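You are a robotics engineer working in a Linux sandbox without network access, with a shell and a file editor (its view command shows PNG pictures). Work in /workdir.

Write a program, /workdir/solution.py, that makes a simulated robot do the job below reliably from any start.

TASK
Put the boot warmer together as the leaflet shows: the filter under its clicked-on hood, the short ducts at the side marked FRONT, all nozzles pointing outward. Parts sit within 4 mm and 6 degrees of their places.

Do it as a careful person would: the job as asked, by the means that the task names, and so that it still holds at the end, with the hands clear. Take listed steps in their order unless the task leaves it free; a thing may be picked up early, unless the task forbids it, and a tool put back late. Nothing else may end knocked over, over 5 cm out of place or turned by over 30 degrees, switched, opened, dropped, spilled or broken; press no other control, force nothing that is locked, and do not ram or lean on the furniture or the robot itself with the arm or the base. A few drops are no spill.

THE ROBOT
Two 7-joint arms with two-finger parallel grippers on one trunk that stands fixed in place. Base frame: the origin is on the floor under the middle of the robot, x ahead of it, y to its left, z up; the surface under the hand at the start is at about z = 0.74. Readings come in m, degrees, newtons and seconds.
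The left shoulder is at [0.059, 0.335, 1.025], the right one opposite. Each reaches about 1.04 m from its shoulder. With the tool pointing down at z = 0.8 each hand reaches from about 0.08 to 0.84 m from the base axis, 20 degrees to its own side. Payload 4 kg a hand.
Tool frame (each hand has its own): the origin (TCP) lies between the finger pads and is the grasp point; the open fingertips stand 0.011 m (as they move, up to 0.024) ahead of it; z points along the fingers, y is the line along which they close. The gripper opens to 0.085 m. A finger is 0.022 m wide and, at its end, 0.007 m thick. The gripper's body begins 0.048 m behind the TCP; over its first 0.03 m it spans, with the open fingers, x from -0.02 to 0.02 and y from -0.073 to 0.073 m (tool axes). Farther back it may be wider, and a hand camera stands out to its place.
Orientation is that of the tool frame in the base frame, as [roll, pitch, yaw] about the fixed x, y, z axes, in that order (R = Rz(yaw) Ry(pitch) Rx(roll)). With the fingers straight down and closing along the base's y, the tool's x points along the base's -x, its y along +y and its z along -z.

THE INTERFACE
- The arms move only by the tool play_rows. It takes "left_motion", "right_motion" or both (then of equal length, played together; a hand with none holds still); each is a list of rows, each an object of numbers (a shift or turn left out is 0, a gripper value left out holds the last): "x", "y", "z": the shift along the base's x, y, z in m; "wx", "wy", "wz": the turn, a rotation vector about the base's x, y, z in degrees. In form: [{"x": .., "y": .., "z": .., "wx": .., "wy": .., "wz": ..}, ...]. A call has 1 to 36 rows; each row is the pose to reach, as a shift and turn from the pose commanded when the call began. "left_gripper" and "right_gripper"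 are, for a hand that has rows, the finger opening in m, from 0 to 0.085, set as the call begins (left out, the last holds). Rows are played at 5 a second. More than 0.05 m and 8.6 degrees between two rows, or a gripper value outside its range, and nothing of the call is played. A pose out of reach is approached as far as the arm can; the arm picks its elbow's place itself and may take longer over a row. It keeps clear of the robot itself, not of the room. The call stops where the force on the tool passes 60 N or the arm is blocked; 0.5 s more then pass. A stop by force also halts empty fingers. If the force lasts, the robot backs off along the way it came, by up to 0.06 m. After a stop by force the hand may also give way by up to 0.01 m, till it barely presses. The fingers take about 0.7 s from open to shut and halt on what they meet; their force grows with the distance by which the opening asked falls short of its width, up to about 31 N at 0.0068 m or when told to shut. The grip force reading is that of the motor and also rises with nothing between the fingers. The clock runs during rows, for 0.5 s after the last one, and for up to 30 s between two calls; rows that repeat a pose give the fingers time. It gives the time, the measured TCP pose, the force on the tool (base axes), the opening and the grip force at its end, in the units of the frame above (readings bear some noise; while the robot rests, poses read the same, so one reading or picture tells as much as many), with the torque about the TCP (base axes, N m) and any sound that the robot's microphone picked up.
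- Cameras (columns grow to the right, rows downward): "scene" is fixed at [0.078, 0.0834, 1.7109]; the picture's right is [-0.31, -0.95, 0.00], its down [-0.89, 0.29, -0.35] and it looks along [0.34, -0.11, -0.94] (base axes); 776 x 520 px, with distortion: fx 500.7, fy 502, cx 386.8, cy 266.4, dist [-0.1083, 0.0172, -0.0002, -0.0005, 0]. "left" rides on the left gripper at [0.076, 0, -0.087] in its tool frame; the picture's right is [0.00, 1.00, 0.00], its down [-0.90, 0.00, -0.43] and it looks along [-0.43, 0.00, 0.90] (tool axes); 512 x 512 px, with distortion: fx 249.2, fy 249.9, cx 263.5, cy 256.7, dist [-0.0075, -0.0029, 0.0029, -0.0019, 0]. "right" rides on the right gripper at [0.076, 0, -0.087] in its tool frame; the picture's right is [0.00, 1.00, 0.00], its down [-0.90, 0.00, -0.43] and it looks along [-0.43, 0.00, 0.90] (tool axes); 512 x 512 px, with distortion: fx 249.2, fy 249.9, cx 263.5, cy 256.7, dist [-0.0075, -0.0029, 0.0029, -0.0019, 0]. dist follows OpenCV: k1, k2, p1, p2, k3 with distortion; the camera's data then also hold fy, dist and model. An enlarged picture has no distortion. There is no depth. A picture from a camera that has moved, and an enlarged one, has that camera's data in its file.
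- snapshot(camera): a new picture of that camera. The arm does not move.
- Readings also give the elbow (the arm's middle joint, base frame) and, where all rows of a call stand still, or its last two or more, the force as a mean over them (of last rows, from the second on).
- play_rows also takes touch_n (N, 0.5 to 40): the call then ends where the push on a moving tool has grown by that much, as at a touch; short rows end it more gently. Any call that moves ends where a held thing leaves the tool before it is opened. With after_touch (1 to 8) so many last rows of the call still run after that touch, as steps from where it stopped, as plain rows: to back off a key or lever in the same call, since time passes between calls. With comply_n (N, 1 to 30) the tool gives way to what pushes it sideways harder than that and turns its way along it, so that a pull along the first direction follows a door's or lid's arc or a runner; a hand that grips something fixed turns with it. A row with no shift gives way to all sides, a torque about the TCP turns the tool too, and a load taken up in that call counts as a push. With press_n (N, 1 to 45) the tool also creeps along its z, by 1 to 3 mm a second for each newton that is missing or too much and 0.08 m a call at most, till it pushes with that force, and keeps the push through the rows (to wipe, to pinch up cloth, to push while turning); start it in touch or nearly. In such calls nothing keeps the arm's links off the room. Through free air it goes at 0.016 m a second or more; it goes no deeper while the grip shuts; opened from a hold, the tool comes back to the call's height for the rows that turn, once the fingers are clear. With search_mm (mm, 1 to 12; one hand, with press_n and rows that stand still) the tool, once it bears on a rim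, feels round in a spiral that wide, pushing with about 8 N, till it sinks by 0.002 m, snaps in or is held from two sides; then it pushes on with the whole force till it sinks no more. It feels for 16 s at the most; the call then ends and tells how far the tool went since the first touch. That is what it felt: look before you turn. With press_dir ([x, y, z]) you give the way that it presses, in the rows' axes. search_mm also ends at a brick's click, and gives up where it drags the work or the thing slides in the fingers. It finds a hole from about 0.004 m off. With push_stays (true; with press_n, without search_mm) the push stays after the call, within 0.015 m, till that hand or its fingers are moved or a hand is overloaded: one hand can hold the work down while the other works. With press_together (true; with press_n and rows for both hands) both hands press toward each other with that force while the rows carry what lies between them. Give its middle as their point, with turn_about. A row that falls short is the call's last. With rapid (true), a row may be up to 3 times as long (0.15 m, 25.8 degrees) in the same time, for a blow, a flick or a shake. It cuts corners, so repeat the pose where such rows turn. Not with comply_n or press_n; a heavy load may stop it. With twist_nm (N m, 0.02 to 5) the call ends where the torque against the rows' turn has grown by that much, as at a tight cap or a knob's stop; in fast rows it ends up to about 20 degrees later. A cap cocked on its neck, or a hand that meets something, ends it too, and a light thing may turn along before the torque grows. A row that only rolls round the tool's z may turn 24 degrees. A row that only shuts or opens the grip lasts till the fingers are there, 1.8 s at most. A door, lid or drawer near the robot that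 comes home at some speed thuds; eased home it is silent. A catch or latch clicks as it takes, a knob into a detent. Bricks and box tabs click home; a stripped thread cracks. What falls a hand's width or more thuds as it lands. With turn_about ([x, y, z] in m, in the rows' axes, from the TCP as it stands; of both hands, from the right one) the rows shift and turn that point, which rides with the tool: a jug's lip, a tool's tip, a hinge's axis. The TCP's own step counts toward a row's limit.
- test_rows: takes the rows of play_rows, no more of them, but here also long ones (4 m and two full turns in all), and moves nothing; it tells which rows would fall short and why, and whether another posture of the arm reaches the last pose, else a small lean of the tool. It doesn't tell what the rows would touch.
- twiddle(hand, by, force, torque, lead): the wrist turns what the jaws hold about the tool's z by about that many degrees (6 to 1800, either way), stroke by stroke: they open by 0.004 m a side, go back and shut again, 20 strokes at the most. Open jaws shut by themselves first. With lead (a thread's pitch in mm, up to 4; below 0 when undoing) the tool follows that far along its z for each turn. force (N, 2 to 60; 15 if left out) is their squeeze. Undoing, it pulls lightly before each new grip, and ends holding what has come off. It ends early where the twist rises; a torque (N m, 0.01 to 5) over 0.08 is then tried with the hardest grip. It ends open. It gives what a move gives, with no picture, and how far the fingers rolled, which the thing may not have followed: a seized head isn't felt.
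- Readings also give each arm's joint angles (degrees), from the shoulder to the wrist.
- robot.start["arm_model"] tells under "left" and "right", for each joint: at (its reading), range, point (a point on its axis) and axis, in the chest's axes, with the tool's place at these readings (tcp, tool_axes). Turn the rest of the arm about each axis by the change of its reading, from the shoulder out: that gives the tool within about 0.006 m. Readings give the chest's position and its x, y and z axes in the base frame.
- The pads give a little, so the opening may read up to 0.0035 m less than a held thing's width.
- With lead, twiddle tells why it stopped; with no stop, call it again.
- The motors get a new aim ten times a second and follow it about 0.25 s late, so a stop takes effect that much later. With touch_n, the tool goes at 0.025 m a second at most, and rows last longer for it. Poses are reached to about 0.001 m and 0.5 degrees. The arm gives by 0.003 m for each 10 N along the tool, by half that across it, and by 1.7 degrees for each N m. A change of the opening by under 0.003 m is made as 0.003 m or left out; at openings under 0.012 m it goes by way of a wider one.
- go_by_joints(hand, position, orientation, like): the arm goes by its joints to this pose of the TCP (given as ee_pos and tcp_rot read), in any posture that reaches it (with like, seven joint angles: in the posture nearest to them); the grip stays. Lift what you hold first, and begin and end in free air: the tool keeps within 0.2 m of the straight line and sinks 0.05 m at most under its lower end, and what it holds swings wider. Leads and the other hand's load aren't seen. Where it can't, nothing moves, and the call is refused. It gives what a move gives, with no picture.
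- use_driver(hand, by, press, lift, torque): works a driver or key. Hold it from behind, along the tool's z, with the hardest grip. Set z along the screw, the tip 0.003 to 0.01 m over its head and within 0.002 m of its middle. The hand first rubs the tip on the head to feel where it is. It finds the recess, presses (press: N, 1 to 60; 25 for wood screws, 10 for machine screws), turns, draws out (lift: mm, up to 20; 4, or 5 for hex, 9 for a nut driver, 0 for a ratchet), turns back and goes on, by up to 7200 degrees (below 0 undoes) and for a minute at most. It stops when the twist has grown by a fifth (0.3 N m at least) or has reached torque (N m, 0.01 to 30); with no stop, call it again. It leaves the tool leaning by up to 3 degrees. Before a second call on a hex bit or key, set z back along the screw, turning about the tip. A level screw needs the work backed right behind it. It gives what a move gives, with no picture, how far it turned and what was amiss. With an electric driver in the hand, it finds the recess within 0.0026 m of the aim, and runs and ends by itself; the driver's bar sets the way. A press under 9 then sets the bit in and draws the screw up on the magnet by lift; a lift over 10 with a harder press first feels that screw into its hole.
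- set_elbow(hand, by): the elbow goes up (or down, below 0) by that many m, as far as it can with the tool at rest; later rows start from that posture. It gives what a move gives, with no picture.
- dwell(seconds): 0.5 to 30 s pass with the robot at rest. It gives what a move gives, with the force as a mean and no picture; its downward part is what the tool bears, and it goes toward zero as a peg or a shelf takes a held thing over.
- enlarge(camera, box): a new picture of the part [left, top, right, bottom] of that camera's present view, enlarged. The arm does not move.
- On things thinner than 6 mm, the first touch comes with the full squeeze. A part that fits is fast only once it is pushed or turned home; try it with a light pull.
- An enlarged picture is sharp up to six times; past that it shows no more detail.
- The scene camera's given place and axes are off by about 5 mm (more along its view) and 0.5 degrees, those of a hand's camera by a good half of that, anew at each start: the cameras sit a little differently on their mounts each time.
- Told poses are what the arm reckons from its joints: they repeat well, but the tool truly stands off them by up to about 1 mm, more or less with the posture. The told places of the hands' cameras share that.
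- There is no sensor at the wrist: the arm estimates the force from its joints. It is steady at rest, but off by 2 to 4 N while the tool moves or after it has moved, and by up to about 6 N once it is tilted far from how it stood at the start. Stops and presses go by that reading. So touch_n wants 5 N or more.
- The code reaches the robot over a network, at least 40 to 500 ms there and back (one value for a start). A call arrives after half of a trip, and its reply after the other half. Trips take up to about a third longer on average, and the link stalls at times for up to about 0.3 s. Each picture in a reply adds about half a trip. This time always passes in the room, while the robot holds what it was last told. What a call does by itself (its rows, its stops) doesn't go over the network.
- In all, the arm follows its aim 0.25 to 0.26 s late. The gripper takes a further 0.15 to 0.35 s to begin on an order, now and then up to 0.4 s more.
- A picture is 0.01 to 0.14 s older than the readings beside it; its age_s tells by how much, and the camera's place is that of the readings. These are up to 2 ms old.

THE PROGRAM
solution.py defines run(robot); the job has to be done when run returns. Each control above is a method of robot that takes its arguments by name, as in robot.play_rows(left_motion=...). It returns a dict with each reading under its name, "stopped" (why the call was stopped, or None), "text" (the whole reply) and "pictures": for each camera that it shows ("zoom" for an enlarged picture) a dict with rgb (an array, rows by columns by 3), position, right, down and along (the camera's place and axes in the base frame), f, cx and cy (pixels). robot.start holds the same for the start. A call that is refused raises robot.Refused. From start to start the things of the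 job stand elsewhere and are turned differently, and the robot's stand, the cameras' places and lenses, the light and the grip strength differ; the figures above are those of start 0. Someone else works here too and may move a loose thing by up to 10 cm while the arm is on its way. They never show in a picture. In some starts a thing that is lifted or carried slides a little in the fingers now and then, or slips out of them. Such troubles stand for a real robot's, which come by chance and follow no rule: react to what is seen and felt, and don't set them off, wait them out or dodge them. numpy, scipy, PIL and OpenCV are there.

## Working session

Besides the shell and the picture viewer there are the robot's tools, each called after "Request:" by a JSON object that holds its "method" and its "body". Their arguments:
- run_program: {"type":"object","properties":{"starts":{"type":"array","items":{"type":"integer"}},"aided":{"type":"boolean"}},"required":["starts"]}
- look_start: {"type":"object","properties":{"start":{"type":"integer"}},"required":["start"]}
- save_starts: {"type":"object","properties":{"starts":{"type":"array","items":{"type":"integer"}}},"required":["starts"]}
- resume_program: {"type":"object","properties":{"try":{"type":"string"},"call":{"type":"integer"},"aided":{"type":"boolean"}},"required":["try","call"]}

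Start 0 reads:
t: 0.0
left_ee_pos: [0.4876, 0.2396, 1.0574]
left_tcp_rot: [180.0, 0.0, -179.9]
left_contact_force: [0.0, 0.0, 0.0]
left_ft_torque: [0.0, 0.0, 0.0]
left_finger_gap: 0.0852
left_finger_force: 0.2
left_joint angles: [-16.1, 22.8, -41.9, 81.9, 15.2, 81.0, 154.0]
left_elbow: [0.211, 0.381, 1.4138]
right_ee_pos: [0.4392, -0.1358, 1.0563]
right_tcp_rot: [180.0, 0.0, 180.0]
right_contact_force: [0.0, 0.0, 0.0]
right_ft_torque: [0.0, 0.0, 0.0]
right_finger_gap: 0.0852
right_finger_force: 0.1
right_joint angles: [1.3, 20.1, -36.6, 84.3, 12.0, 79.6, 141.6]
right_elbow: [0.2011, -0.3329, 1.421]
chest position: [-0.0001, -0.0001, 1.0248]
chest axes: [[1.0, 0.0004, 0.0], [-0.0004, 1.0, 0.0], [0.0, 0.0, 1.0]]
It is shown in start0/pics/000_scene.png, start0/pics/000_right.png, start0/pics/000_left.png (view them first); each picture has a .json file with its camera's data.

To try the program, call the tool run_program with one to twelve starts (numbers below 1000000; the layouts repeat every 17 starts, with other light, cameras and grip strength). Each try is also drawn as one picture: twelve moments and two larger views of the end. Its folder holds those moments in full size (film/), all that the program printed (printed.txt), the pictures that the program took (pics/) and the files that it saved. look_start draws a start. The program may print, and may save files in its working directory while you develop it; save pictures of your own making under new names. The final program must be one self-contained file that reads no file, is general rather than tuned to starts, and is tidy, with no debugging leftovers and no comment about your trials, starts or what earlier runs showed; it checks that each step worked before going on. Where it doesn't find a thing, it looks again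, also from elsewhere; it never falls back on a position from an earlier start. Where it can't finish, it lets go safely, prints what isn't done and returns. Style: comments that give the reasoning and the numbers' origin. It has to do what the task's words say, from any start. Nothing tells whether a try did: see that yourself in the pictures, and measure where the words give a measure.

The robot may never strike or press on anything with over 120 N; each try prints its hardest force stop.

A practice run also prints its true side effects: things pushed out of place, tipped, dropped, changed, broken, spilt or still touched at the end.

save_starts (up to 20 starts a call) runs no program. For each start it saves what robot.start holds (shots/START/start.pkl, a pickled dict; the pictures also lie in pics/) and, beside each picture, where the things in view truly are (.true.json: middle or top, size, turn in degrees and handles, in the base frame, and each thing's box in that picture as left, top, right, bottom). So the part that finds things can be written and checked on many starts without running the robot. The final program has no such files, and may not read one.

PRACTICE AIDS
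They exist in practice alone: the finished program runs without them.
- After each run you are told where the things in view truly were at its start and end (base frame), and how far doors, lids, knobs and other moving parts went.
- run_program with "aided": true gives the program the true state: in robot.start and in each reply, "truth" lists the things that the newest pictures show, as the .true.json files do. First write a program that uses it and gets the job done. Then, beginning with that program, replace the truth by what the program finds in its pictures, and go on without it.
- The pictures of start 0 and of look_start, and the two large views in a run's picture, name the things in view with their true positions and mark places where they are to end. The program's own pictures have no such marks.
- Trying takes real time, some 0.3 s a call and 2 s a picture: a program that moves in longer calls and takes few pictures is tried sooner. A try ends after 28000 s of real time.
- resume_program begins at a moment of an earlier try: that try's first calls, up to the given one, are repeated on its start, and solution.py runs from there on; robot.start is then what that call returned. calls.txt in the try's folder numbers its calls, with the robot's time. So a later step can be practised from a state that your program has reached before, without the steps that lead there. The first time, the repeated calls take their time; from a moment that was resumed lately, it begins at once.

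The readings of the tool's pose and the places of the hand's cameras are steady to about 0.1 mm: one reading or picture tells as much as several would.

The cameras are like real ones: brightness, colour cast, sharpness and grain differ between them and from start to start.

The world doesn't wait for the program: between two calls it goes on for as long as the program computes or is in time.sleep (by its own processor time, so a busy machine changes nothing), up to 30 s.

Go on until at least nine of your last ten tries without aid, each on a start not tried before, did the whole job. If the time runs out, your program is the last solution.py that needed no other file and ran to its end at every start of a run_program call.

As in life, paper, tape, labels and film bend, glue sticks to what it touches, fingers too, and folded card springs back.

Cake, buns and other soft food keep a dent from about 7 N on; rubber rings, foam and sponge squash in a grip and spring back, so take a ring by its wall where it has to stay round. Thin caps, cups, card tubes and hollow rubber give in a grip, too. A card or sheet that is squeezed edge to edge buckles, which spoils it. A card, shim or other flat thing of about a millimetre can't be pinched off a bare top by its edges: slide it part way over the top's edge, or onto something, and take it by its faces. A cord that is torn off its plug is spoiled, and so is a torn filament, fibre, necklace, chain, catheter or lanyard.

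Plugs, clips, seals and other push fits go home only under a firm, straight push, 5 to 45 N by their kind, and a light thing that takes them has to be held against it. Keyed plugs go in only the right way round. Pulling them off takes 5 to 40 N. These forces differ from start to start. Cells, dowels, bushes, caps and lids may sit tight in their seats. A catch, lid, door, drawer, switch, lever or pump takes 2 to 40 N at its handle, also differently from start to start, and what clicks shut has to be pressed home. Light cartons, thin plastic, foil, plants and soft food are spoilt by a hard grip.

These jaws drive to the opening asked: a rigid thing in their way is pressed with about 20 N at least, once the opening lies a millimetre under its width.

```bash
cd /workdir; ls -laR . | head -50; cat start0/pics/*.json; nproc; python3 -c "import cv2, scipy, numpy; print(cv2.__version__, scipy.__version__, numpy.__version__)"
```

```text
.:
total 16
drwxr-xr-x  4 agent agent 4096 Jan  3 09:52 .
drwxr-xr-x 22 root  root  4096 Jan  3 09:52 ..
drwxr-xr-x  2 agent agent 4096 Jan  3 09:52 pics
drwxr-xr-x  3 agent agent 4096 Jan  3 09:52 start0

./pics:
total 8
drwxr-xr-x 2 agent agent 4096 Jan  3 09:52 .
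drwxr-xr-x 4 agent agent 4096 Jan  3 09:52 ..

./start0:
total 12
drwxr-xr-x 3 agent agent 4096 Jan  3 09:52 .
drwxr-xr-x 4 agent agent 4096 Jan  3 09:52 ..
drwxr-xr-x 2 agent agent 4096 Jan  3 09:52 pics

./start0/pics:
total 1156
drwxr-xr-x 2 agent agent   4096 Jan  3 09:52 .
drwxr-xr-x 3 agent agent   4096 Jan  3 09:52 ..
-rw-r--r-- 1 agent agent    276 Jan  1  1970 000_left.json
-rw-r--r-- 1 agent agent 323543 Jan  1  1970 000_left.png
-rw-r--r-- 1 agent agent    275 Jan  1  1970 000_right.json
-rw-r--r-- 1 agent agent 331745 Jan  1  1970 000_right.png
-rw-r--r-- 1 agent agent    277 Jan  1  1970 000_scene.json
-rw-r--r-- 1 agent agent 504144 Jan  1  1970 000_scene.png
{"position": [0.4108, 0.2397, 1.1432], "right": [-0.0004, 1.0, 0.0011], "down": [0.9025, -0.0001, 0.4308], "along": [0.4308, 0.0011, -0.9025], "f": 249.2, "cx": 263.5, "cy": 256.7, "fy": 249.9, "dist": [-0.0075, -0.0029, 0.0029, -0.0019, 0], "model": "radial", "age_s": 0.036}{"position": [0.3635, -0.1361, 1.1422], "right": [-0.0001, 1.0, 0.0008], "down": [0.9023, -0.0002, 0.431], "along": [0.431, 0.0007, -0.9023], "f": 249.2, "cx": 263.5, "cy": 256.7, "fy": 249.9, "dist": [-0.0075, -0.0029, 0.0029, -0.0019, 0], "model": "radial", "age_s": 0.036}{"position": [0.078, 0.0834, 1.7109], "right": [-0.3138, -0.9495, 0.0], "down": [-0.8878, 0.2934, -0.3547], "along": [0.3368, -0.1113, -0.935], "f": 500.7, "cx": 386.8, "cy": 266.4, "fy": 502.0, "dist": [-0.1083, 0.0172, -0.0002, -0.0005, 0], "model": "radial", "age_s": 0.031}2
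4.12.0 1.16.1 2.3.5
```

View /workdir/start0/pics/000_scene.png

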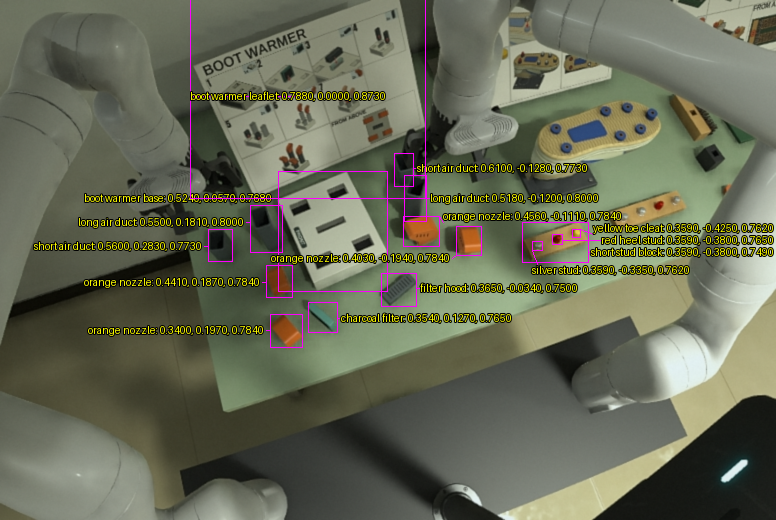

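View /workdir/start0/pics/000_right.png

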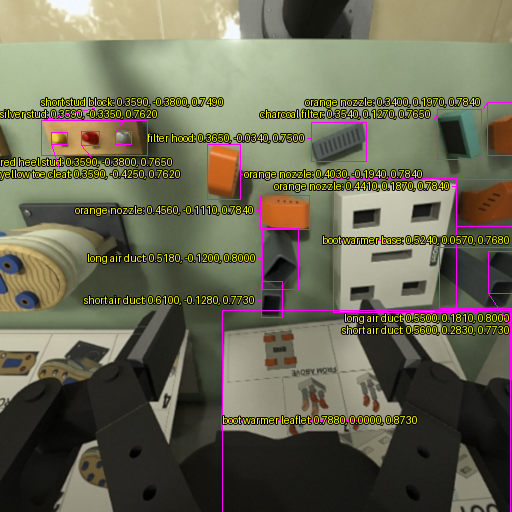

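View /workdir/start0/pics/000_left.png

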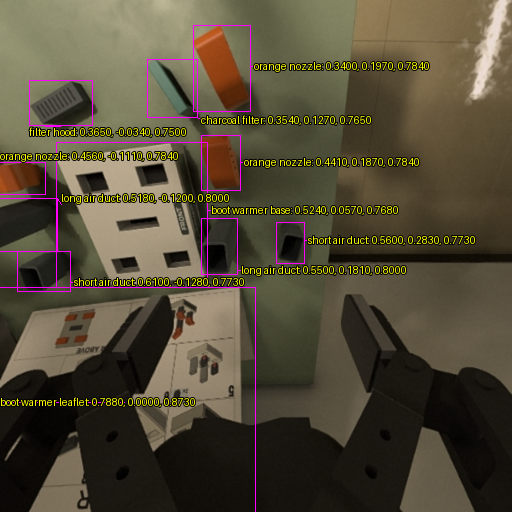

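Request:
{"method": "save_starts", "body": {"starts": [0,1,2,3,4,5,6,7,8,9,10,11,12,13,14,15,16]}}

```text
shots/0: start.pkl, pics/000_scene.true.json, pics/000_right.true.json, pics/000_left.true.json
shots/1: start.pkl, pics/000_scene.true.json, pics/000_right.true.json, pics/000_left.true.json
shots/2: start.pkl, pics/000_scene.true.json, pics/000_right.true.json, pics/000_left.true.json
shots/3: start.pkl, pics/000_scene.true.json, pics/000_right.true.json, pics/000_left.true.json
shots/4: start.pkl, pics/000_scene.true.json, pics/000_right.true.json, pics/000_left.true.json
shots/5: start.pkl, pics/000_scene.true.json, pics/000_right.true.json, pics/000_left.true.json
shots/6: start.pkl, pics/000_scene.true.json, pics/000_right.true.json, pics/000_left.true.json
shots/7: start.pkl, pics/000_scene.true.json, pics/000_right.true.json, pics/000_left.true.json
shots/8: start.pkl, pics/000_scene.true.json, pics/000_right.true.json, pics/000_left.true.json
shots/9: start.pkl, pics/000_scene.true.json, pics/000_right.true.json, pics/000_left.true.json
shots/10: start.pkl, pics/000_scene.true.json, pics/000_right.true.json, pics/000_left.true.json
shots/11: start.pkl, pics/000_scene.true.json, pics/000_right.true.json, pics/000_left.true.json
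shots/12: start.pkl, pics/000_scene.true.json, pics/000_right.true.json, pics/000_left.true.json
shots/13: start.pkl, pics/000_scene.true.json, pics/000_right.true.json, pics/000_left.true.json
shots/14: start.pkl, pics/000_scene.true.json, pics/000_right.true.json, pics/000_left.true.json
shots/15: start.pkl, pics/000_scene.true.json, pics/000_right.true.json, pics/000_left.true.json
shots/16: start.pkl, pics/000_scene.true.json, pics/000_right.true.json, pics/000_left.true.json
```

```bash
cd /workdir; ls -R shots | head -30; cat shots/0/pics/*scene*.true.json
```

```text
shots:
0
1
10
11
12
13
14
15
16
2
3
4
5
6
7
8
9

shots/0:
pics
start.pkl

shots/0/pics:
000_left.json
000_left.png
000_left.true.json
000_right.json
000_right.png
000_right.true.json
{"time_s": 0.0, "things": [{"name": "boot warmer base", "centre": [0.524, 0.057, 0.768], "size": [0.2, 0.156, 0.056], "yaw": -173.0, "tilt": 0, "foot_top_z": [0.74, 0.796], "box": [278, 171, 387, 291]}, {"name": "long air duct", "centre": [0.55, 0.181, 0.8], "size": [0.033, 0.045, 0.121], "yaw": -88.0, "tilt": 0, "foot_top_z": [0.74, 0.861], "box": [250, 205, 282, 252]}, {"name": "orange nozzle", "centre": [0.441, 0.187, 0.784], "size": [0.033, 0.068, 0.088], "yaw": -84.0, "tilt": 0, "foot_top_z": [0.74, 0.828], "box": [266, 265, 292, 297]}, {"name": "long air duct", "centre": [0.518, -0.12, 0.8], "size": [0.033, 0.045, 0.121], "yaw": -124.0, "tilt": 0, "foot_top_z": [0.74, 0.861], "box": [404, 175, 426, 221]}, {"name": "orange nozzle", "centre": [0.456, -0.111, 0.784], "size": [0.033, 0.068, 0.088], "yaw": -176.0, "tilt": 0, "foot_top_z": [0.74, 0.828], "box": [403, 216, 439, 246]}, {"name": "short air duct", "centre": [0.56, 0.283, 0.773], "size": [0.033, 0.045, 0.066], "yaw": -102.0, "tilt": 0, "foot_top_z": [0.74, 0.806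], "box": [208, 229, 232, 261]}, {"name": "orange nozzle", "centre": [0.34, 0.197, 0.784], "size": [0.033, 0.068, 0.088], "yaw": -67.0, "tilt": 0, "foot_top_z": [0.74, 0.828], "box": [270, 314, 302, 347]}, {"name": "short air duct", "centre": [0.61, -0.128, 0.773], "size": [0.033, 0.045, 0.066], "yaw": -94.0, "tilt": 0, "foot_top_z": [0.74, 0.806], "box": [394, 153, 413, 186]}, {"name": "orange nozzle", "centre": [0.403, -0.194, 0.784], "size": [0.033, 0.068, 0.088], "yaw": -104.0, "tilt": 0, "foot_top_z": [0.74, 0.828], "box": [456, 226, 481, 255]}, {"name": "charcoal filter", "centre": [0.354, 0.127, 0.765], "size": [0.014, 0.06, 0.05], "yaw": -59.0, "tilt": 0, "foot_top_z": [0.74, 0.79], "box": [308, 302, 337, 332]}, {"name": "filter hood", "centre": [0.365, -0.034, 0.75], "size": [0.025, 0.071, 0.021], "yaw": -158.0, "tilt": 0, "foot_top_z": [0.74, 0.761], "box": [381, 273, 416, 306]}, {"name": "silver stud", "centre": [0.359, -0.335, 0.762], "size": [0.018, 0.018, 0.02], "yaw": -90.0, "tilt": 0, "foot_top_z": [0.753, 0.772], "box": [532, 241, 542, 250]}, {"name": "red heel stud", "centre": [0.359, -0.38, 0.765], "size": [0.018, 0.018, 0.024], "yaw": -90.0, "tilt": 0, "foot_top_z": [0.753, 0.777], "box": [552, 234, 562, 244]}, {"name": "short stud block", "centre": [0.359, -0.38, 0.749], "size": [0.13, 0.044, 0.018], "yaw": -90.0, "tilt": 0, "foot_top_z": [0.74, 0.758], "box": [522, 222, 588, 262]}, {"name": "yellow toe cleat", "centre": [0.359, -0.425, 0.762], "size": [0.015, 0.015, 0.018], "yaw": -90.0, "tilt": 0, "foot_top_z": [0.752, 0.771], "box": [572, 229, 580, 237]}, {"name": "boot warmer leaflet", "centre": [0.788, 0.0, 0.873], "size": [0.42, 0.193, 0.265], "yaw": -82.0, "tilt": 0, "foot_top_z": [0.74, 1.005], "box": [190, -9, 425, 198]}]}
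```

```bash
cd /workdir; python3 -c "
import pickle, json
s=pickle.load(open('shots/0/start.pkl','rb'))
for k,v in s.items():
    if k=='pictures':
        for c,p in v.items(): print(c,{a:(b.shape if a=='rgb' else b) for a,b in p.items()})
    else: print(k,v)
for i in range(17):
    t=json.load(open(f'shots/{i}/pics/000_scene.true.json'))
    print(i)
    for x in t['things']:
        if any(w in x['name'] for w in ['boot warmer','duct','nozzle','filter']): print('   ',x['name'],x['centre'],x['size'],x['yaw'],x['foot_top_z'], {k:v for k,v in x.items() if k not in ('name','centre','size','yaw','foot_top_z','box','tilt')})
"
python3 -c "
from PIL import Image
for g,rng in enumerate([range(1,7),range(7,13),range(13,17)]):
    W=Image.new('RGB',(776*2,520*3))
    for k,i in enumerate(rng):
        W.paste(Image.open(f'/workdir/shots/{i}/pics/000_scene.png'),((k%2)*776,(k//2)*520))
    W.save(f'/tmp/m{g}.png')
"
```

```text
stopped None
text t: 0.0
left_ee_pos: [0.4876, 0.2396, 1.0574]
left_tcp_rot: [180.0, 0.0, -179.9]
left_contact_force: [0.0, 0.0, 0.0]
left_ft_torque: [0.0, 0.0, 0.0]
left_finger_gap: 0.0852
left_finger_force: 0.2
left_joint angles: [-16.1, 22.8, -41.9, 81.9, 15.2, 81.0, 154.0]
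left_elbow: [0.211, 0.381, 1.4138]
right_ee_pos: [0.4392, -0.1358, 1.0563]
right_tcp_rot: [180.0, 0.0, 180.0]
right_contact_force: [0.0, 0.0, 0.0]
right_ft_torque: [0.0, 0.0, 0.0]
right_finger_gap: 0.0852
right_finger_force: 0.1
right_joint angles: [1.3, 20.1, -36.6, 84.3, 12.0, 79.6, 141.6]
right_elbow: [0.2011, -0.3329, 1.421]
chest position: [-0.0001, -0.0001, 1.0248]
chest axes: [[1.0, 0.0004, 0.0], [-0.0004, 1.0, 0.0], [0.0, 0.0, 1.0]]
t 0.0
left_ee_pos [0.4876, 0.2396, 1.0574]
left_tcp_rot [180.0, 0.0, -179.9]
left_contact_force [0.0, 0.0, 0.0]
left_ft_torque [0.0, 0.0, 0.0]
left_finger_gap 0.0852
left_finger_force 0.2
left_joint angles [-16.1, 22.8, -41.9, 81.9, 15.2, 81.0, 154.0]
left_elbow [0.211, 0.381, 1.4138]
right_ee_pos [0.4392, -0.1358, 1.0563]
right_tcp_rot [180.0, 0.0, 180.0]
right_contact_force [0.0, 0.0, 0.0]
right_ft_torque [0.0, 0.0, 0.0]
right_finger_gap 0.0852
right_finger_force 0.1
right_joint angles [1.3, 20.1, -36.6, 84.3, 12.0, 79.6, 141.6]
right_elbow [0.2011, -0.3329, 1.421]
chest position [-0.0001, -0.0001, 1.0248]
chest axes [[1.0, 0.0004, 0.0], [-0.0004, 1.0, 0.0], [0.0, 0.0, 1.0]]
scene {'position': array([0.078 , 0.0834, 1.7109]), 'right': array([-0.3138, -0.9495,  0.    ]), 'down': array([-0.8878,  0.2934, -0.3547]), 'along': array([ 0.3368, -0.1113, -0.935 ]), 'f': 500.7, 'cx': 386.8, 'cy': 266.4, 'fy': 502.0, 'dist': array([-0.1083,  0.0172, -0.0002, -0.0005,  0.    ]), 'model': 'radial', 'age_s': 0.031, 'rgb': (520, 776, 3)}
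right {'position': array([ 0.3635, -0.1361,  1.1422]), 'right': array([-1.e-04,  1.e+00,  8.e-04]), 'down': array([ 9.023e-01, -2.000e-04,  4.310e-01]), 'along': array([ 4.310e-01,  7.000e-04, -9.023e-01]), 'f': 249.2, 'cx': 263.5, 'cy': 256.7, 'fy': 249.9, 'dist': array([-0.0075, -0.0029,  0.0029, -0.0019,  0.    ]), 'model': 'radial', 'age_s': 0.036, 'rgb': (512, 512, 3)}
left {'position': array([0.4108, 0.2397, 1.1432]), 'right': array([-4.0e-04,  1.0e+00,  1.1e-03]), 'down': array([ 9.025e-01, -1.000e-04,  4.308e-01]), 'along': array([ 0.4308,  0.0011, -0.9025]), 'f': 249.2, 'cx': 263.5, 'cy': 256.7, 'fy': 249.9, 'dist': array([-0.0075, -0.0029,  0.0029, -0.0019,  0.    ]), 'model': 'radial', 'age_s': 0.036, 'rgb': (512, 512, 3)}
arm_model {'left': {'at': [-16.12, 22.83, -41.91, 81.9, 15.22, 81.05, 154.04], 'range': [[-175.0, 175.0], [-126.0, 126.0], [-175.0, 175.0], [2.0, 145.0], [-175.0, 175.0], [-117.0, 117.0], [-175.0, 175.0]], 'point': [[0.06, 0.33, -0.1284], [0.0585, 0.3352, 0.0], [0.1352, 0.364, 0.1939], [0.2111, 0.381, 0.3894], [0.3939, 0.2854, 0.3586], [0.4879, 0.2395, 0.3421], [0.4878, 0.2394, 0.1746]], 'axis': [[0.0, 0.0, -1.0], [-0.2777, 0.9607, 0.0], [0.3727, 0.1077, 0.9217], [0.3848, 0.8859, -0.2592], [0.8885, -0.4316, -0.156], [0.4369, 0.8995, 0.0001], [-0.0003, 0.0003, -1.0]], 'slides': [False, False, False, False, False, False, False], 'tcp': [0.4877, 0.2394, 0.0326], 'tool_axes': [[-1.0, -0.0009, 0.0003], [-0.0009, 1.0, 0.0003], [-0.0003, 0.0003, -1.0]]}, 'right': {'at': [1.32, 20.06, -36.57, 84.33, 11.99, 79.55, 141.63], 'range': [[-175.0, 175.0], [-126.0, 126.0], [-175.0, 175.0], [2.0, 145.0], [-175.0, 175.0], [-117.0, 117.0], [-175.0, 175.0]], 'point': [[0.06, -0.33, -0.1284], [0.0601, -0.3354, 0.0], [0.1324, -0.3401, 0.1976], [0.2009, -0.3334, 0.3965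], [0.3578, -0.201, 0.3601], [0.4394, -0.1362, 0.3409], [0.4392, -0.136, 0.1734]], 'axis': [[0.0, 0.0, 1.0], [-0.0231, 0.9997, 0.0], [-0.3429, -0.0079, -0.9394], [-0.578, 0.79, 0.2043], [-0.7708, -0.6108, 0.1813], [-0.6211, 0.7837, 0.0001], [0.0, -0.0001, 1.0]], 'slides': [False, False, False, False, False, False, False], 'tcp': [0.4392, -0.136, 0.0314], 'tool_axes': [[-1.0, -0.0004, 0.0], [-0.0004, 1.0, 0.0001], [0.0, 0.0001, -1.0]]}}
0
    boot warmer base [0.524, 0.057, 0.768] [0.2, 0.156, 0.056] -173.0 [0.74, 0.796] {}
    long air duct [0.55, 0.181, 0.8] [0.033, 0.045, 0.121] -88.0 [0.74, 0.861] {}
    orange nozzle [0.441, 0.187, 0.784] [0.033, 0.068, 0.088] -84.0 [0.74, 0.828] {}
    long air duct [0.518, -0.12, 0.8] [0.033, 0.045, 0.121] -124.0 [0.74, 0.861] {}
    orange nozzle [0.456, -0.111, 0.784] [0.033, 0.068, 0.088] -176.0 [0.74, 0.828] {}
    short air duct [0.56, 0.283, 0.773] [0.033, 0.045, 0.066] -102.0 [0.74, 0.806] {}
    orange nozzle [0.34, 0.197, 0.784] [0.033, 0.068, 0.088] -67.0 [0.74, 0.828] {}
    short air duct [0.61, -0.128, 0.773] [0.033, 0.045, 0.066] -94.0 [0.74, 0.806] {}
    orange nozzle [0.403, -0.194, 0.784] [0.033, 0.068, 0.088] -104.0 [0.74, 0.828] {}
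    charcoal filter [0.354, 0.127, 0.765] [0.014, 0.06, 0.05] -59.0 [0.74, 0.79] {}
    filter hood [0.365, -0.034, 0.75] [0.025, 0.071, 0.021] -158.0 [0.74, 0.761] {}
    boot warmer leaflet [0.788, 0.0, 0.873] [0.42, 0.193, 0.265] -82.0 [0.74, 1.005] {}
1
    boot warmer base [0.467, 0.01, 0.768] [0.2, 0.156, 0.056] -88.0 [0.74, 0.796] {}
    long air duct [0.516, 0.168, 0.8] [0.033, 0.045, 0.121] -109.0 [0.74, 0.861] {}
    orange nozzle [0.407, 0.157, 0.784] [0.033, 0.068, 0.088] -111.0 [0.74, 0.828] {}
    long air duct [0.581, -0.148, 0.8] [0.033, 0.045, 0.121] 96.0 [0.74, 0.861] {}
    orange nozzle [0.485, -0.161, 0.784] [0.033, 0.068, 0.088] -72.0 [0.74, 0.828] {}
    short air duct [0.403, 0.233, 0.773] [0.033, 0.045, 0.066] -87.0 [0.74, 0.806] {}
    orange nozzle [0.305, 0.202, 0.784] [0.033, 0.068, 0.088] -58.0 [0.74, 0.828] {}
    short air duct [0.537, -0.283, 0.773] [0.033, 0.045, 0.066] -73.0 [0.74, 0.806] {}
    orange nozzle [0.382, -0.262, 0.784] [0.033, 0.068, 0.088] -114.0 [0.74, 0.828] {}
    charcoal filter [0.285, 0.09, 0.765] [0.014, 0.06, 0.05] 158.0 [0.74, 0.79] {}
    filter hood [0.279, -0.038, 0.75] [0.025, 0.071, 0.021] -42.0 [0.74, 0.761] {}
    boot warmer leaflet [0.746, -0.08, 0.873] [0.42, 0.193, 0.265] -87.0 [0.74, 1.005] {}
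2
    boot warmer base [0.528, 0.06, 0.768] [0.2, 0.156, 0.056] -99.0 [0.74, 0.796] {}
    long air duct [0.617, 0.21, 0.8] [0.033, 0.045, 0.121] -116.0 [0.74, 0.861] {}
    orange nozzle [0.532, 0.23, 0.784] [0.033, 0.068, 0.088] -99.0 [0.74, 0.828] {}
    long air duct [0.628, -0.099, 0.8] [0.033, 0.045, 0.121] -110.0 [0.74, 0.861] {}
    orange nozzle [0.475, -0.092, 0.784] [0.033, 0.068, 0.088] -86.0 [0.74, 0.828] {}
    short air duct [0.599, 0.31, 0.773] [0.033, 0.045, 0.066] -116.0 [0.74, 0.806] {}
    orange nozzle [0.443, 0.238, 0.784] [0.033, 0.068, 0.088] -78.0 [0.74, 0.828] {}
    short air duct [0.535, -0.157, 0.773] [0.033, 0.045, 0.066] -53.0 [0.74, 0.806] {}
    orange nozzle [0.441, -0.228, 0.784] [0.033, 0.068, 0.088] 110.0 [0.74, 0.828] {}
    charcoal filter [0.392, 0.115, 0.765] [0.014, 0.06, 0.05] 131.0 [0.74, 0.79] {}
    filter hood [0.379, 0.005, 0.75] [0.025, 0.071, 0.021] 18.0 [0.74, 0.761] {}
    boot warmer leaflet [0.787, 0.105, 0.873] [0.42, 0.193, 0.265] -95.0 [0.74, 1.005] {}
3
    boot warmer base [0.555, 0.026, 0.768] [0.2, 0.156, 0.056] -96.0 [0.74, 0.796] {}
    long air duct [0.569, 0.202, 0.8] [0.033, 0.045, 0.121] -112.0 [0.74, 0.861] {}
    orange nozzle [0.361, 0.198, 0.784] [0.033, 0.068, 0.088] 119.0 [0.74, 0.828] {}
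    long air duct [0.534, -0.133, 0.8] [0.033, 0.045, 0.121] -115.0 [0.74, 0.861] {}
    orange nozzle [0.412, -0.133, 0.784] [0.033, 0.068, 0.088] -91.0 [0.74, 0.828] {}
    short air duct [0.676, 0.286, 0.773] [0.033, 0.045, 0.066] -10.0 [0.74, 0.806] {}
    orange nozzle [0.482, 0.286, 0.784] [0.033, 0.068, 0.088] -88.0 [0.74, 0.828] {}
    short air duct [0.656, -0.138, 0.773] [0.033, 0.045, 0.066] -83.0 [0.74, 0.806] {}
    orange nozzle [0.449, -0.232, 0.784] [0.033, 0.068, 0.088] -69.0 [0.74, 0.828] {}
    charcoal filter [0.418, 0.121, 0.765] [0.014, 0.06, 0.05] 43.0 [0.74, 0.79] {}
    filter hood [0.33, 0.015, 0.75] [0.025, 0.071, 0.021] -76.0 [0.74, 0.761] {}
4
    boot warmer base [0.548, -0.091, 0.768] [0.2, 0.156, 0.056] 95.0 [0.74, 0.796] {}
    long air duct [0.575, 0.07, 0.8] [0.033, 0.045, 0.121] -53.0 [0.74, 0.861] {}
    orange nozzle [0.45, 0.089, 0.784] [0.033, 0.068, 0.088] 92.0 [0.74, 0.828] {}
    long air duct [0.603, -0.253, 0.8] [0.033, 0.045, 0.121] -124.0 [0.74, 0.861] {}
    orange nozzle [0.422, -0.284, 0.784] [0.033, 0.068, 0.088] 84.0 [0.74, 0.828] {}
    short air duct [0.541, 0.141, 0.773] [0.033, 0.045, 0.066] -66.0 [0.74, 0.806] {}
    orange nozzle [0.332, 0.08, 0.784] [0.033, 0.068, 0.088] -60.0 [0.74, 0.828] {}
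    short air duct [0.589, -0.357, 0.773] [0.033, 0.045, 0.066] 140.0 [0.74, 0.806] {}
    orange nozzle [0.318, -0.286, 0.784] [0.033, 0.068, 0.088] -64.0 [0.74, 0.828] {}
    charcoal filter [0.353, 0.001, 0.765] [0.014, 0.06, 0.05] -77.0 [0.74, 0.79] {}
    filter hood [0.385, -0.108, 0.75] [0.025, 0.071, 0.021] -124.0 [0.74, 0.761] {}
    boot warmer leaflet [0.769, -0.118, 0.873] [0.42, 0.193, 0.265] -85.0 [0.74, 1.005] {}
5
    boot warmer base [0.64, 0.091, 0.768] [0.2, 0.156, 0.056] -44.0 [0.74, 0.796] {}
    long air duct [0.595, 0.26, 0.8] [0.033, 0.045, 0.121] -25.0 [0.74, 0.861] {}
    orange nozzle [0.404, 0.039, 0.784] [0.033, 0.068, 0.088] -55.0 [0.74, 0.828] {}
    long air duct [0.806, -0.019, 0.8] [0.033, 0.045, 0.121] -89.0 [0.74, 0.861] {}
    orange nozzle [0.648, -0.146, 0.784] [0.033, 0.068, 0.088] -34.0 [0.74, 0.828] {}
    short air duct [0.421, 0.189, 0.773] [0.033, 0.045, 0.066] -66.0 [0.74, 0.806] {}
    orange nozzle [0.344, 0.138, 0.784] [0.033, 0.068, 0.088] -15.0 [0.74, 0.828] {}
    short air duct [0.87, -0.094, 0.773] [0.033, 0.045, 0.066] 141.0 [0.74, 0.806] {}
    orange nozzle [0.743, -0.194, 0.784] [0.033, 0.068, 0.088] -36.0 [0.74, 0.828] {}
    charcoal filter [0.496, -0.062, 0.765] [0.014, 0.06, 0.05] 98.0 [0.74, 0.79] {}
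    filter hood [0.55, -0.137, 0.75] [0.025, 0.071, 0.021] -4.0 [0.74, 0.761] {}
    boot warmer leaflet [0.871, 0.156, 0.873] [0.42, 0.193, 0.265] -45.0 [0.74, 1.005] {}
6
    boot warmer base [0.519, -0.109, 0.768] [0.2, 0.156, 0.056] -86.0 [0.74, 0.796] {}
    long air duct [0.478, 0.042, 0.8] [0.033, 0.045, 0.121] -130.0 [0.74, 0.861] {}
    orange nozzle [0.38, -0.007, 0.784] [0.033, 0.068, 0.088] -113.0 [0.74, 0.828] {}
    long air duct [0.541, -0.26, 0.8] [0.033, 0.045, 0.121] -71.0 [0.74, 0.861] {}
    orange nozzle [0.421, -0.27, 0.784] [0.033, 0.068, 0.088] -77.0 [0.74, 0.828] {}
    short air duct [0.445, 0.145, 0.773] [0.033, 0.045, 0.066] -21.0 [0.74, 0.806] {}
    orange nozzle [0.348, 0.13, 0.784] [0.033, 0.068, 0.088] -113.0 [0.74, 0.828] {}
    short air duct [0.553, -0.385, 0.773] [0.033, 0.045, 0.066] -159.0 [0.74, 0.806] {}
    orange nozzle [0.323, -0.305, 0.784] [0.033, 0.068, 0.088] -121.0 [0.74, 0.828] {}
    charcoal filter [0.276, 0.047, 0.765] [0.014, 0.06, 0.05] -95.0 [0.74, 0.79] {}
    filter hood [0.258, -0.117, 0.75] [0.025, 0.071, 0.021] -71.0 [0.74, 0.761] {}
7
    boot warmer base [0.563, 0.115, 0.768] [0.2, 0.156, 0.056] -100.0 [0.74, 0.796] {}
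    long air duct [0.604, 0.272, 0.8] [0.033, 0.045, 0.121] 96.0 [0.74, 0.861] {}
    orange nozzle [0.427, 0.275, 0.784] [0.033, 0.068, 0.088] -79.0 [0.74, 0.828] {}
    long air duct [0.625, -0.055, 0.8] [0.033, 0.045, 0.121] -102.0 [0.74, 0.861] {}
    orange nozzle [0.422, -0.032, 0.784] [0.033, 0.068, 0.088] -86.0 [0.74, 0.828] {}
    short air duct [0.593, 0.337, 0.773] [0.033, 0.045, 0.066] -90.0 [0.74, 0.806] {}
    orange nozzle [0.415, 0.36, 0.784] [0.033, 0.068, 0.088] -100.0 [0.74, 0.828] {}
    short air duct [0.53, -0.136, 0.773] [0.033, 0.045, 0.066] -82.0 [0.74, 0.806] {}
    orange nozzle [0.431, -0.136, 0.784] [0.033, 0.068, 0.088] -103.0 [0.74, 0.828] {}
    charcoal filter [0.371, 0.086, 0.765] [0.014, 0.06, 0.05] 103.0 [0.74, 0.79] {}
    filter hood [0.527, -0.036, 0.75] [0.025, 0.071, 0.021] -79.0 [0.74, 0.761] {}
    boot warmer leaflet [0.823, 0.122, 0.873] [0.42, 0.193, 0.265] -102.0 [0.74, 1.005] {}
8
    boot warmer base [0.527, -0.114, 0.768] [0.2, 0.156, 0.056] -96.0 [0.74, 0.796] {}
    long air duct [0.522, 0.04, 0.8] [0.033, 0.045, 0.121] -175.0 [0.74, 0.861] {}
    orange nozzle [0.364, 0.068, 0.784] [0.033, 0.068, 0.088] -72.0 [0.74, 0.828] {}
    long air duct [0.569, -0.265, 0.8] [0.033, 0.045, 0.121] 125.0 [0.74, 0.861] {}
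    orange nozzle [0.446, -0.282, 0.784] [0.033, 0.068, 0.088] -90.0 [0.74, 0.828] {}
    short air duct [0.558, 0.161, 0.773] [0.033, 0.045, 0.066] -77.0 [0.74, 0.806] {}
    orange nozzle [0.343, 0.14, 0.784] [0.033, 0.068, 0.088] -118.0 [0.74, 0.828] {}
    short air duct [0.594, -0.359, 0.773] [0.033, 0.045, 0.066] -86.0 [0.74, 0.806] {}
    orange nozzle [0.483, -0.409, 0.784] [0.033, 0.068, 0.088] -69.0 [0.74, 0.828] {}
    charcoal filter [0.329, -0.08, 0.765] [0.014, 0.06, 0.05] -67.0 [0.74, 0.79] {}
    filter hood [0.363, -0.286, 0.75] [0.025, 0.071, 0.021] 41.0 [0.74, 0.761] {}
    boot warmer leaflet [0.741, -0.196, 0.873] [0.42, 0.193, 0.265] -92.0 [0.74, 1.005] {}
9
    boot warmer base [0.633, 0.077, 0.768] [0.2, 0.156, 0.056] -60.0 [0.74, 0.796] {}
    long air duct [0.572, 0.269, 0.8] [0.033, 0.045, 0.121] -49.0 [0.74, 0.861] {}
    orange nozzle [0.399, 0.065, 0.784] [0.033, 0.068, 0.088] -50.0 [0.74, 0.828] {}
    long air duct [0.732, -0.048, 0.8] [0.033, 0.045, 0.121] -117.0 [0.74, 0.861] {}
    orange nozzle [0.634, -0.175, 0.784] [0.033, 0.068, 0.088] -37.0 [0.74, 0.828] {}
    short air duct [0.489, 0.231, 0.773] [0.033, 0.045, 0.066] -43.0 [0.74, 0.806] {}
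    orange nozzle [0.422, 0.185, 0.784] [0.033, 0.068, 0.088] -91.0 [0.74, 0.828] {}
    short air duct [0.868, -0.099, 0.773] [0.033, 0.045, 0.066] -7.0 [0.74, 0.806] {}
    orange nozzle [0.77, -0.208, 0.784] [0.033, 0.068, 0.088] -39.0 [0.74, 0.828] {}
    charcoal filter [0.467, 0.002, 0.765] [0.014, 0.06, 0.05] 16.0 [0.74, 0.79] {}
    filter hood [0.511, -0.051, 0.75] [0.025, 0.071, 0.021] -63.0 [0.74, 0.761] {}
10
    boot warmer base [0.468, -0.013, 0.768] [0.2, 0.156, 0.056] -101.0 [0.74, 0.796] {}
    long air duct [0.487, 0.158, 0.8] [0.033, 0.045, 0.121] -73.0 [0.74, 0.861] {}
    orange nozzle [0.397, 0.157, 0.784] [0.033, 0.068, 0.088] -75.0 [0.74, 0.828] {}
    long air duct [0.546, -0.161, 0.8] [0.033, 0.045, 0.121] -100.0 [0.74, 0.861] {}
    orange nozzle [0.44, -0.217, 0.784] [0.033, 0.068, 0.088] -87.0 [0.74, 0.828] {}
    short air duct [0.547, 0.236, 0.773] [0.033, 0.045, 0.066] -81.0 [0.74, 0.806] {}
    orange nozzle [0.367, 0.239, 0.784] [0.033, 0.068, 0.088] -133.0 [0.74, 0.828] {}
    short air duct [0.535, -0.251, 0.773] [0.033, 0.045, 0.066] -60.0 [0.74, 0.806] {}
    orange nozzle [0.266, -0.177, 0.784] [0.033, 0.068, 0.088] -65.0 [0.74, 0.828] {}
    charcoal filter [0.289, 0.114, 0.765] [0.014, 0.06, 0.05] 166.0 [0.74, 0.79] {}
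    filter hood [0.32, -0.027, 0.75] [0.025, 0.071, 0.021] 50.0 [0.74, 0.761] {}
    boot warmer leaflet [0.718, 0.04, 0.873] [0.42, 0.193, 0.265] -81.0 [0.74, 1.005] {}
11
    boot warmer base [0.611, 0.055, 0.768] [0.2, 0.156, 0.056] -47.0 [0.74, 0.796] {}
    long air duct [0.507, 0.191, 0.8] [0.033, 0.045, 0.121] -24.0 [0.74, 0.861] {}
    orange nozzle [0.415, 0.065, 0.784] [0.033, 0.068, 0.088] -96.0 [0.74, 0.828] {}
    long air duct [0.738, -0.045, 0.8] [0.033, 0.045, 0.121] -75.0 [0.74, 0.861] {}
    orange nozzle [0.698, -0.101, 0.784] [0.033, 0.068, 0.088] 36.0 [0.74, 0.828] {}
    short air duct [0.448, 0.226, 0.773] [0.033, 0.045, 0.066] -48.0 [0.74, 0.806] {}
    orange nozzle [0.395, 0.165, 0.784] [0.033, 0.068, 0.088] -60.0 [0.74, 0.828] {}
    short air duct [0.828, -0.126, 0.773] [0.033, 0.045, 0.066] -36.0 [0.74, 0.806] {}
    orange nozzle [0.751, -0.197, 0.784] [0.033, 0.068, 0.088] -86.0 [0.74, 0.828] {}
    charcoal filter [0.49, -0.052, 0.765] [0.014, 0.06, 0.05] -10.0 [0.74, 0.79] {}
    filter hood [0.632, -0.169, 0.75] [0.025, 0.071, 0.021] 15.0 [0.74, 0.761] {}
12
    boot warmer base [0.534, 0.125, 0.768] [0.2, 0.156, 0.056] -10.0 [0.74, 0.796] {}
    long air duct [0.552, 0.257, 0.8] [0.033, 0.045, 0.121] -78.0 [0.74, 0.861] {}
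    orange nozzle [0.381, 0.271, 0.784] [0.033, 0.068, 0.088] -53.0 [0.74, 0.828] {}
    long air duct [0.62, -0.035, 0.8] [0.033, 0.045, 0.121] -117.0 [0.74, 0.861] {}
    orange nozzle [0.48, -0.072, 0.784] [0.033, 0.068, 0.088] -77.0 [0.74, 0.828] {}
    short air duct [0.449, 0.35, 0.773] [0.033, 0.045, 0.066] -128.0 [0.74, 0.806] {}
    orange nozzle [0.343, 0.361, 0.784] [0.033, 0.068, 0.088] -105.0 [0.74, 0.828] {}
    short air duct [0.587, -0.099, 0.773] [0.033, 0.045, 0.066] -111.0 [0.74, 0.806] {}
    orange nozzle [0.318, -0.101, 0.784] [0.033, 0.068, 0.088] 34.0 [0.74, 0.828] {}
    charcoal filter [0.326, 0.166, 0.765] [0.014, 0.06, 0.05] 41.0 [0.74, 0.79] {}
    filter hood [0.349, 0.092, 0.75] [0.025, 0.071, 0.021] -110.0 [0.74, 0.761] {}
    boot warmer leaflet [0.779, 0.014, 0.873] [0.42, 0.193, 0.265] -93.0 [0.74, 1.005] {}
13
    boot warmer base [0.49, -0.009, 0.768] [0.2, 0.156, 0.056] -7.0 [0.74, 0.796] {}
    long air duct [0.474, 0.184, 0.8] [0.033, 0.045, 0.121] -38.0 [0.74, 0.861] {}
    orange nozzle [0.378, 0.138, 0.784] [0.033, 0.068, 0.088] -94.0 [0.74, 0.828] {}
    long air duct [0.484, -0.142, 0.8] [0.033, 0.045, 0.121] -58.0 [0.74, 0.861] {}
    orange nozzle [0.401, -0.186, 0.784] [0.033, 0.068, 0.088] -85.0 [0.74, 0.828] {}
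    short air duct [0.547, 0.18, 0.773] [0.033, 0.045, 0.066] -70.0 [0.74, 0.806] {}
    orange nozzle [0.269, 0.144, 0.784] [0.033, 0.068, 0.088] -114.0 [0.74, 0.828] {}
    short air duct [0.496, -0.216, 0.773] [0.033, 0.045, 0.066] -90.0 [0.74, 0.806] {}
    orange nozzle [0.333, -0.279, 0.784] [0.033, 0.068, 0.088] -98.0 [0.74, 0.828] {}
    charcoal filter [0.325, -0.013, 0.765] [0.014, 0.06, 0.05] -79.0 [0.74, 0.79] {}
    filter hood [0.334, -0.111, 0.75] [0.025, 0.071, 0.021] -158.0 [0.74, 0.761] {}
    boot warmer leaflet [0.717, -0.074, 0.873] [0.42, 0.193, 0.265] -89.0 [0.74, 1.005] {}
14
    boot warmer base [0.596, 0.073, 0.768] [0.2, 0.156, 0.056] 134.0 [0.74, 0.796] {}
    long air duct [0.663, 0.182, 0.8] [0.033, 0.045, 0.121] -77.0 [0.74, 0.861] {}
    orange nozzle [0.448, 0.174, 0.784] [0.033, 0.068, 0.088] -76.0 [0.74, 0.828] {}
    long air duct [0.764, -0.035, 0.8] [0.033, 0.045, 0.121] 165.0 [0.74, 0.861] {}
    orange nozzle [0.693, -0.076, 0.784] [0.033, 0.068, 0.088] -147.0 [0.74, 0.828] {}
    short air duct [0.542, 0.29, 0.773] [0.033, 0.045, 0.066] -29.0 [0.74, 0.806] {}
    orange nozzle [0.343, 0.034, 0.784] [0.033, 0.068, 0.088] -27.0 [0.74, 0.828] {}
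    short air duct [0.829, -0.077, 0.773] [0.033, 0.045, 0.066] -23.0 [0.74, 0.806] {}
    orange nozzle [0.557, -0.196, 0.784] [0.033, 0.068, 0.088] -83.0 [0.74, 0.828] {}
    charcoal filter [0.467, -0.111, 0.765] [0.014, 0.06, 0.05] -9.0 [0.74, 0.79] {}
    filter hood [0.468, -0.007, 0.75] [0.025, 0.071, 0.021] -61.0 [0.74, 0.761] {}
    boot warmer leaflet [0.77, 0.29, 0.873] [0.42, 0.193, 0.265] -44.0 [0.74, 1.005] {}
15
    boot warmer base [0.493, 0.019, 0.768] [0.2, 0.156, 0.056] -98.0 [0.74, 0.796] {}
    long air duct [0.546, 0.18, 0.8] [0.033, 0.045, 0.121] -55.0 [0.74, 0.861] {}
    orange nozzle [0.397, 0.165, 0.784] [0.033, 0.068, 0.088] -88.0 [0.74, 0.828] {}
    long air duct [0.526, -0.156, 0.8] [0.033, 0.045, 0.121] 153.0 [0.74, 0.861] {}
    orange nozzle [0.331, -0.163, 0.784] [0.033, 0.068, 0.088] -35.0 [0.74, 0.828] {}
    short air duct [0.447, 0.224, 0.773] [0.033, 0.045, 0.066] -110.0 [0.74, 0.806] {}
    orange nozzle [0.277, 0.239, 0.784] [0.033, 0.068, 0.088] 40.0 [0.74, 0.828] {}
    short air duct [0.449, -0.29, 0.773] [0.033, 0.045, 0.066] 152.0 [0.74, 0.806] {}
    orange nozzle [0.315, -0.26, 0.784] [0.033, 0.068, 0.088] -101.0 [0.74, 0.828] {}
    charcoal filter [0.346, 0.079, 0.765] [0.014, 0.06, 0.05] 122.0 [0.74, 0.79] {}
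    filter hood [0.34, 0.007, 0.75] [0.025, 0.071, 0.021] 106.0 [0.74, 0.761] {}
    boot warmer leaflet [0.718, 0.047, 0.873] [0.42, 0.193, 0.265] -84.0 [0.74, 1.005] {}
16
    boot warmer base [0.557, 0.121, 0.768] [0.2, 0.156, 0.056] -85.0 [0.74, 0.796] {}
    long air duct [0.59, 0.276, 0.8] [0.033, 0.045, 0.121] 164.0 [0.74, 0.861] {}
    orange nozzle [0.378, 0.263, 0.784] [0.033, 0.068, 0.088] -64.0 [0.74, 0.828] {}
    long air duct [0.527, -0.049, 0.8] [0.033, 0.045, 0.121] -69.0 [0.74, 0.861] {}
    orange nozzle [0.435, -0.072, 0.784] [0.033, 0.068, 0.088] -93.0 [0.74, 0.828] {}
    short air duct [0.526, 0.353, 0.773] [0.033, 0.045, 0.066] -81.0 [0.74, 0.806] {}
    orange nozzle [0.372, 0.342, 0.784] [0.033, 0.068, 0.088] -67.0 [0.74, 0.828] {}
    short air duct [0.617, -0.026, 0.773] [0.033, 0.045, 0.066] -110.0 [0.74, 0.806] {}
    orange nozzle [0.338, -0.085, 0.784] [0.033, 0.068, 0.088] -118.0 [0.74, 0.828] {}
    charcoal filter [0.398, 0.189, 0.765] [0.014, 0.06, 0.05] -90.0 [0.74, 0.79] {}
    filter hood [0.315, 0.113, 0.75] [0.025, 0.071, 0.021] 13.0 [0.74, 0.761] {}
    boot warmer leaflet [0.781, 0.024, 0.873] [0.42, 0.193, 0.265] -94.0 [0.74, 1.005] {}
```

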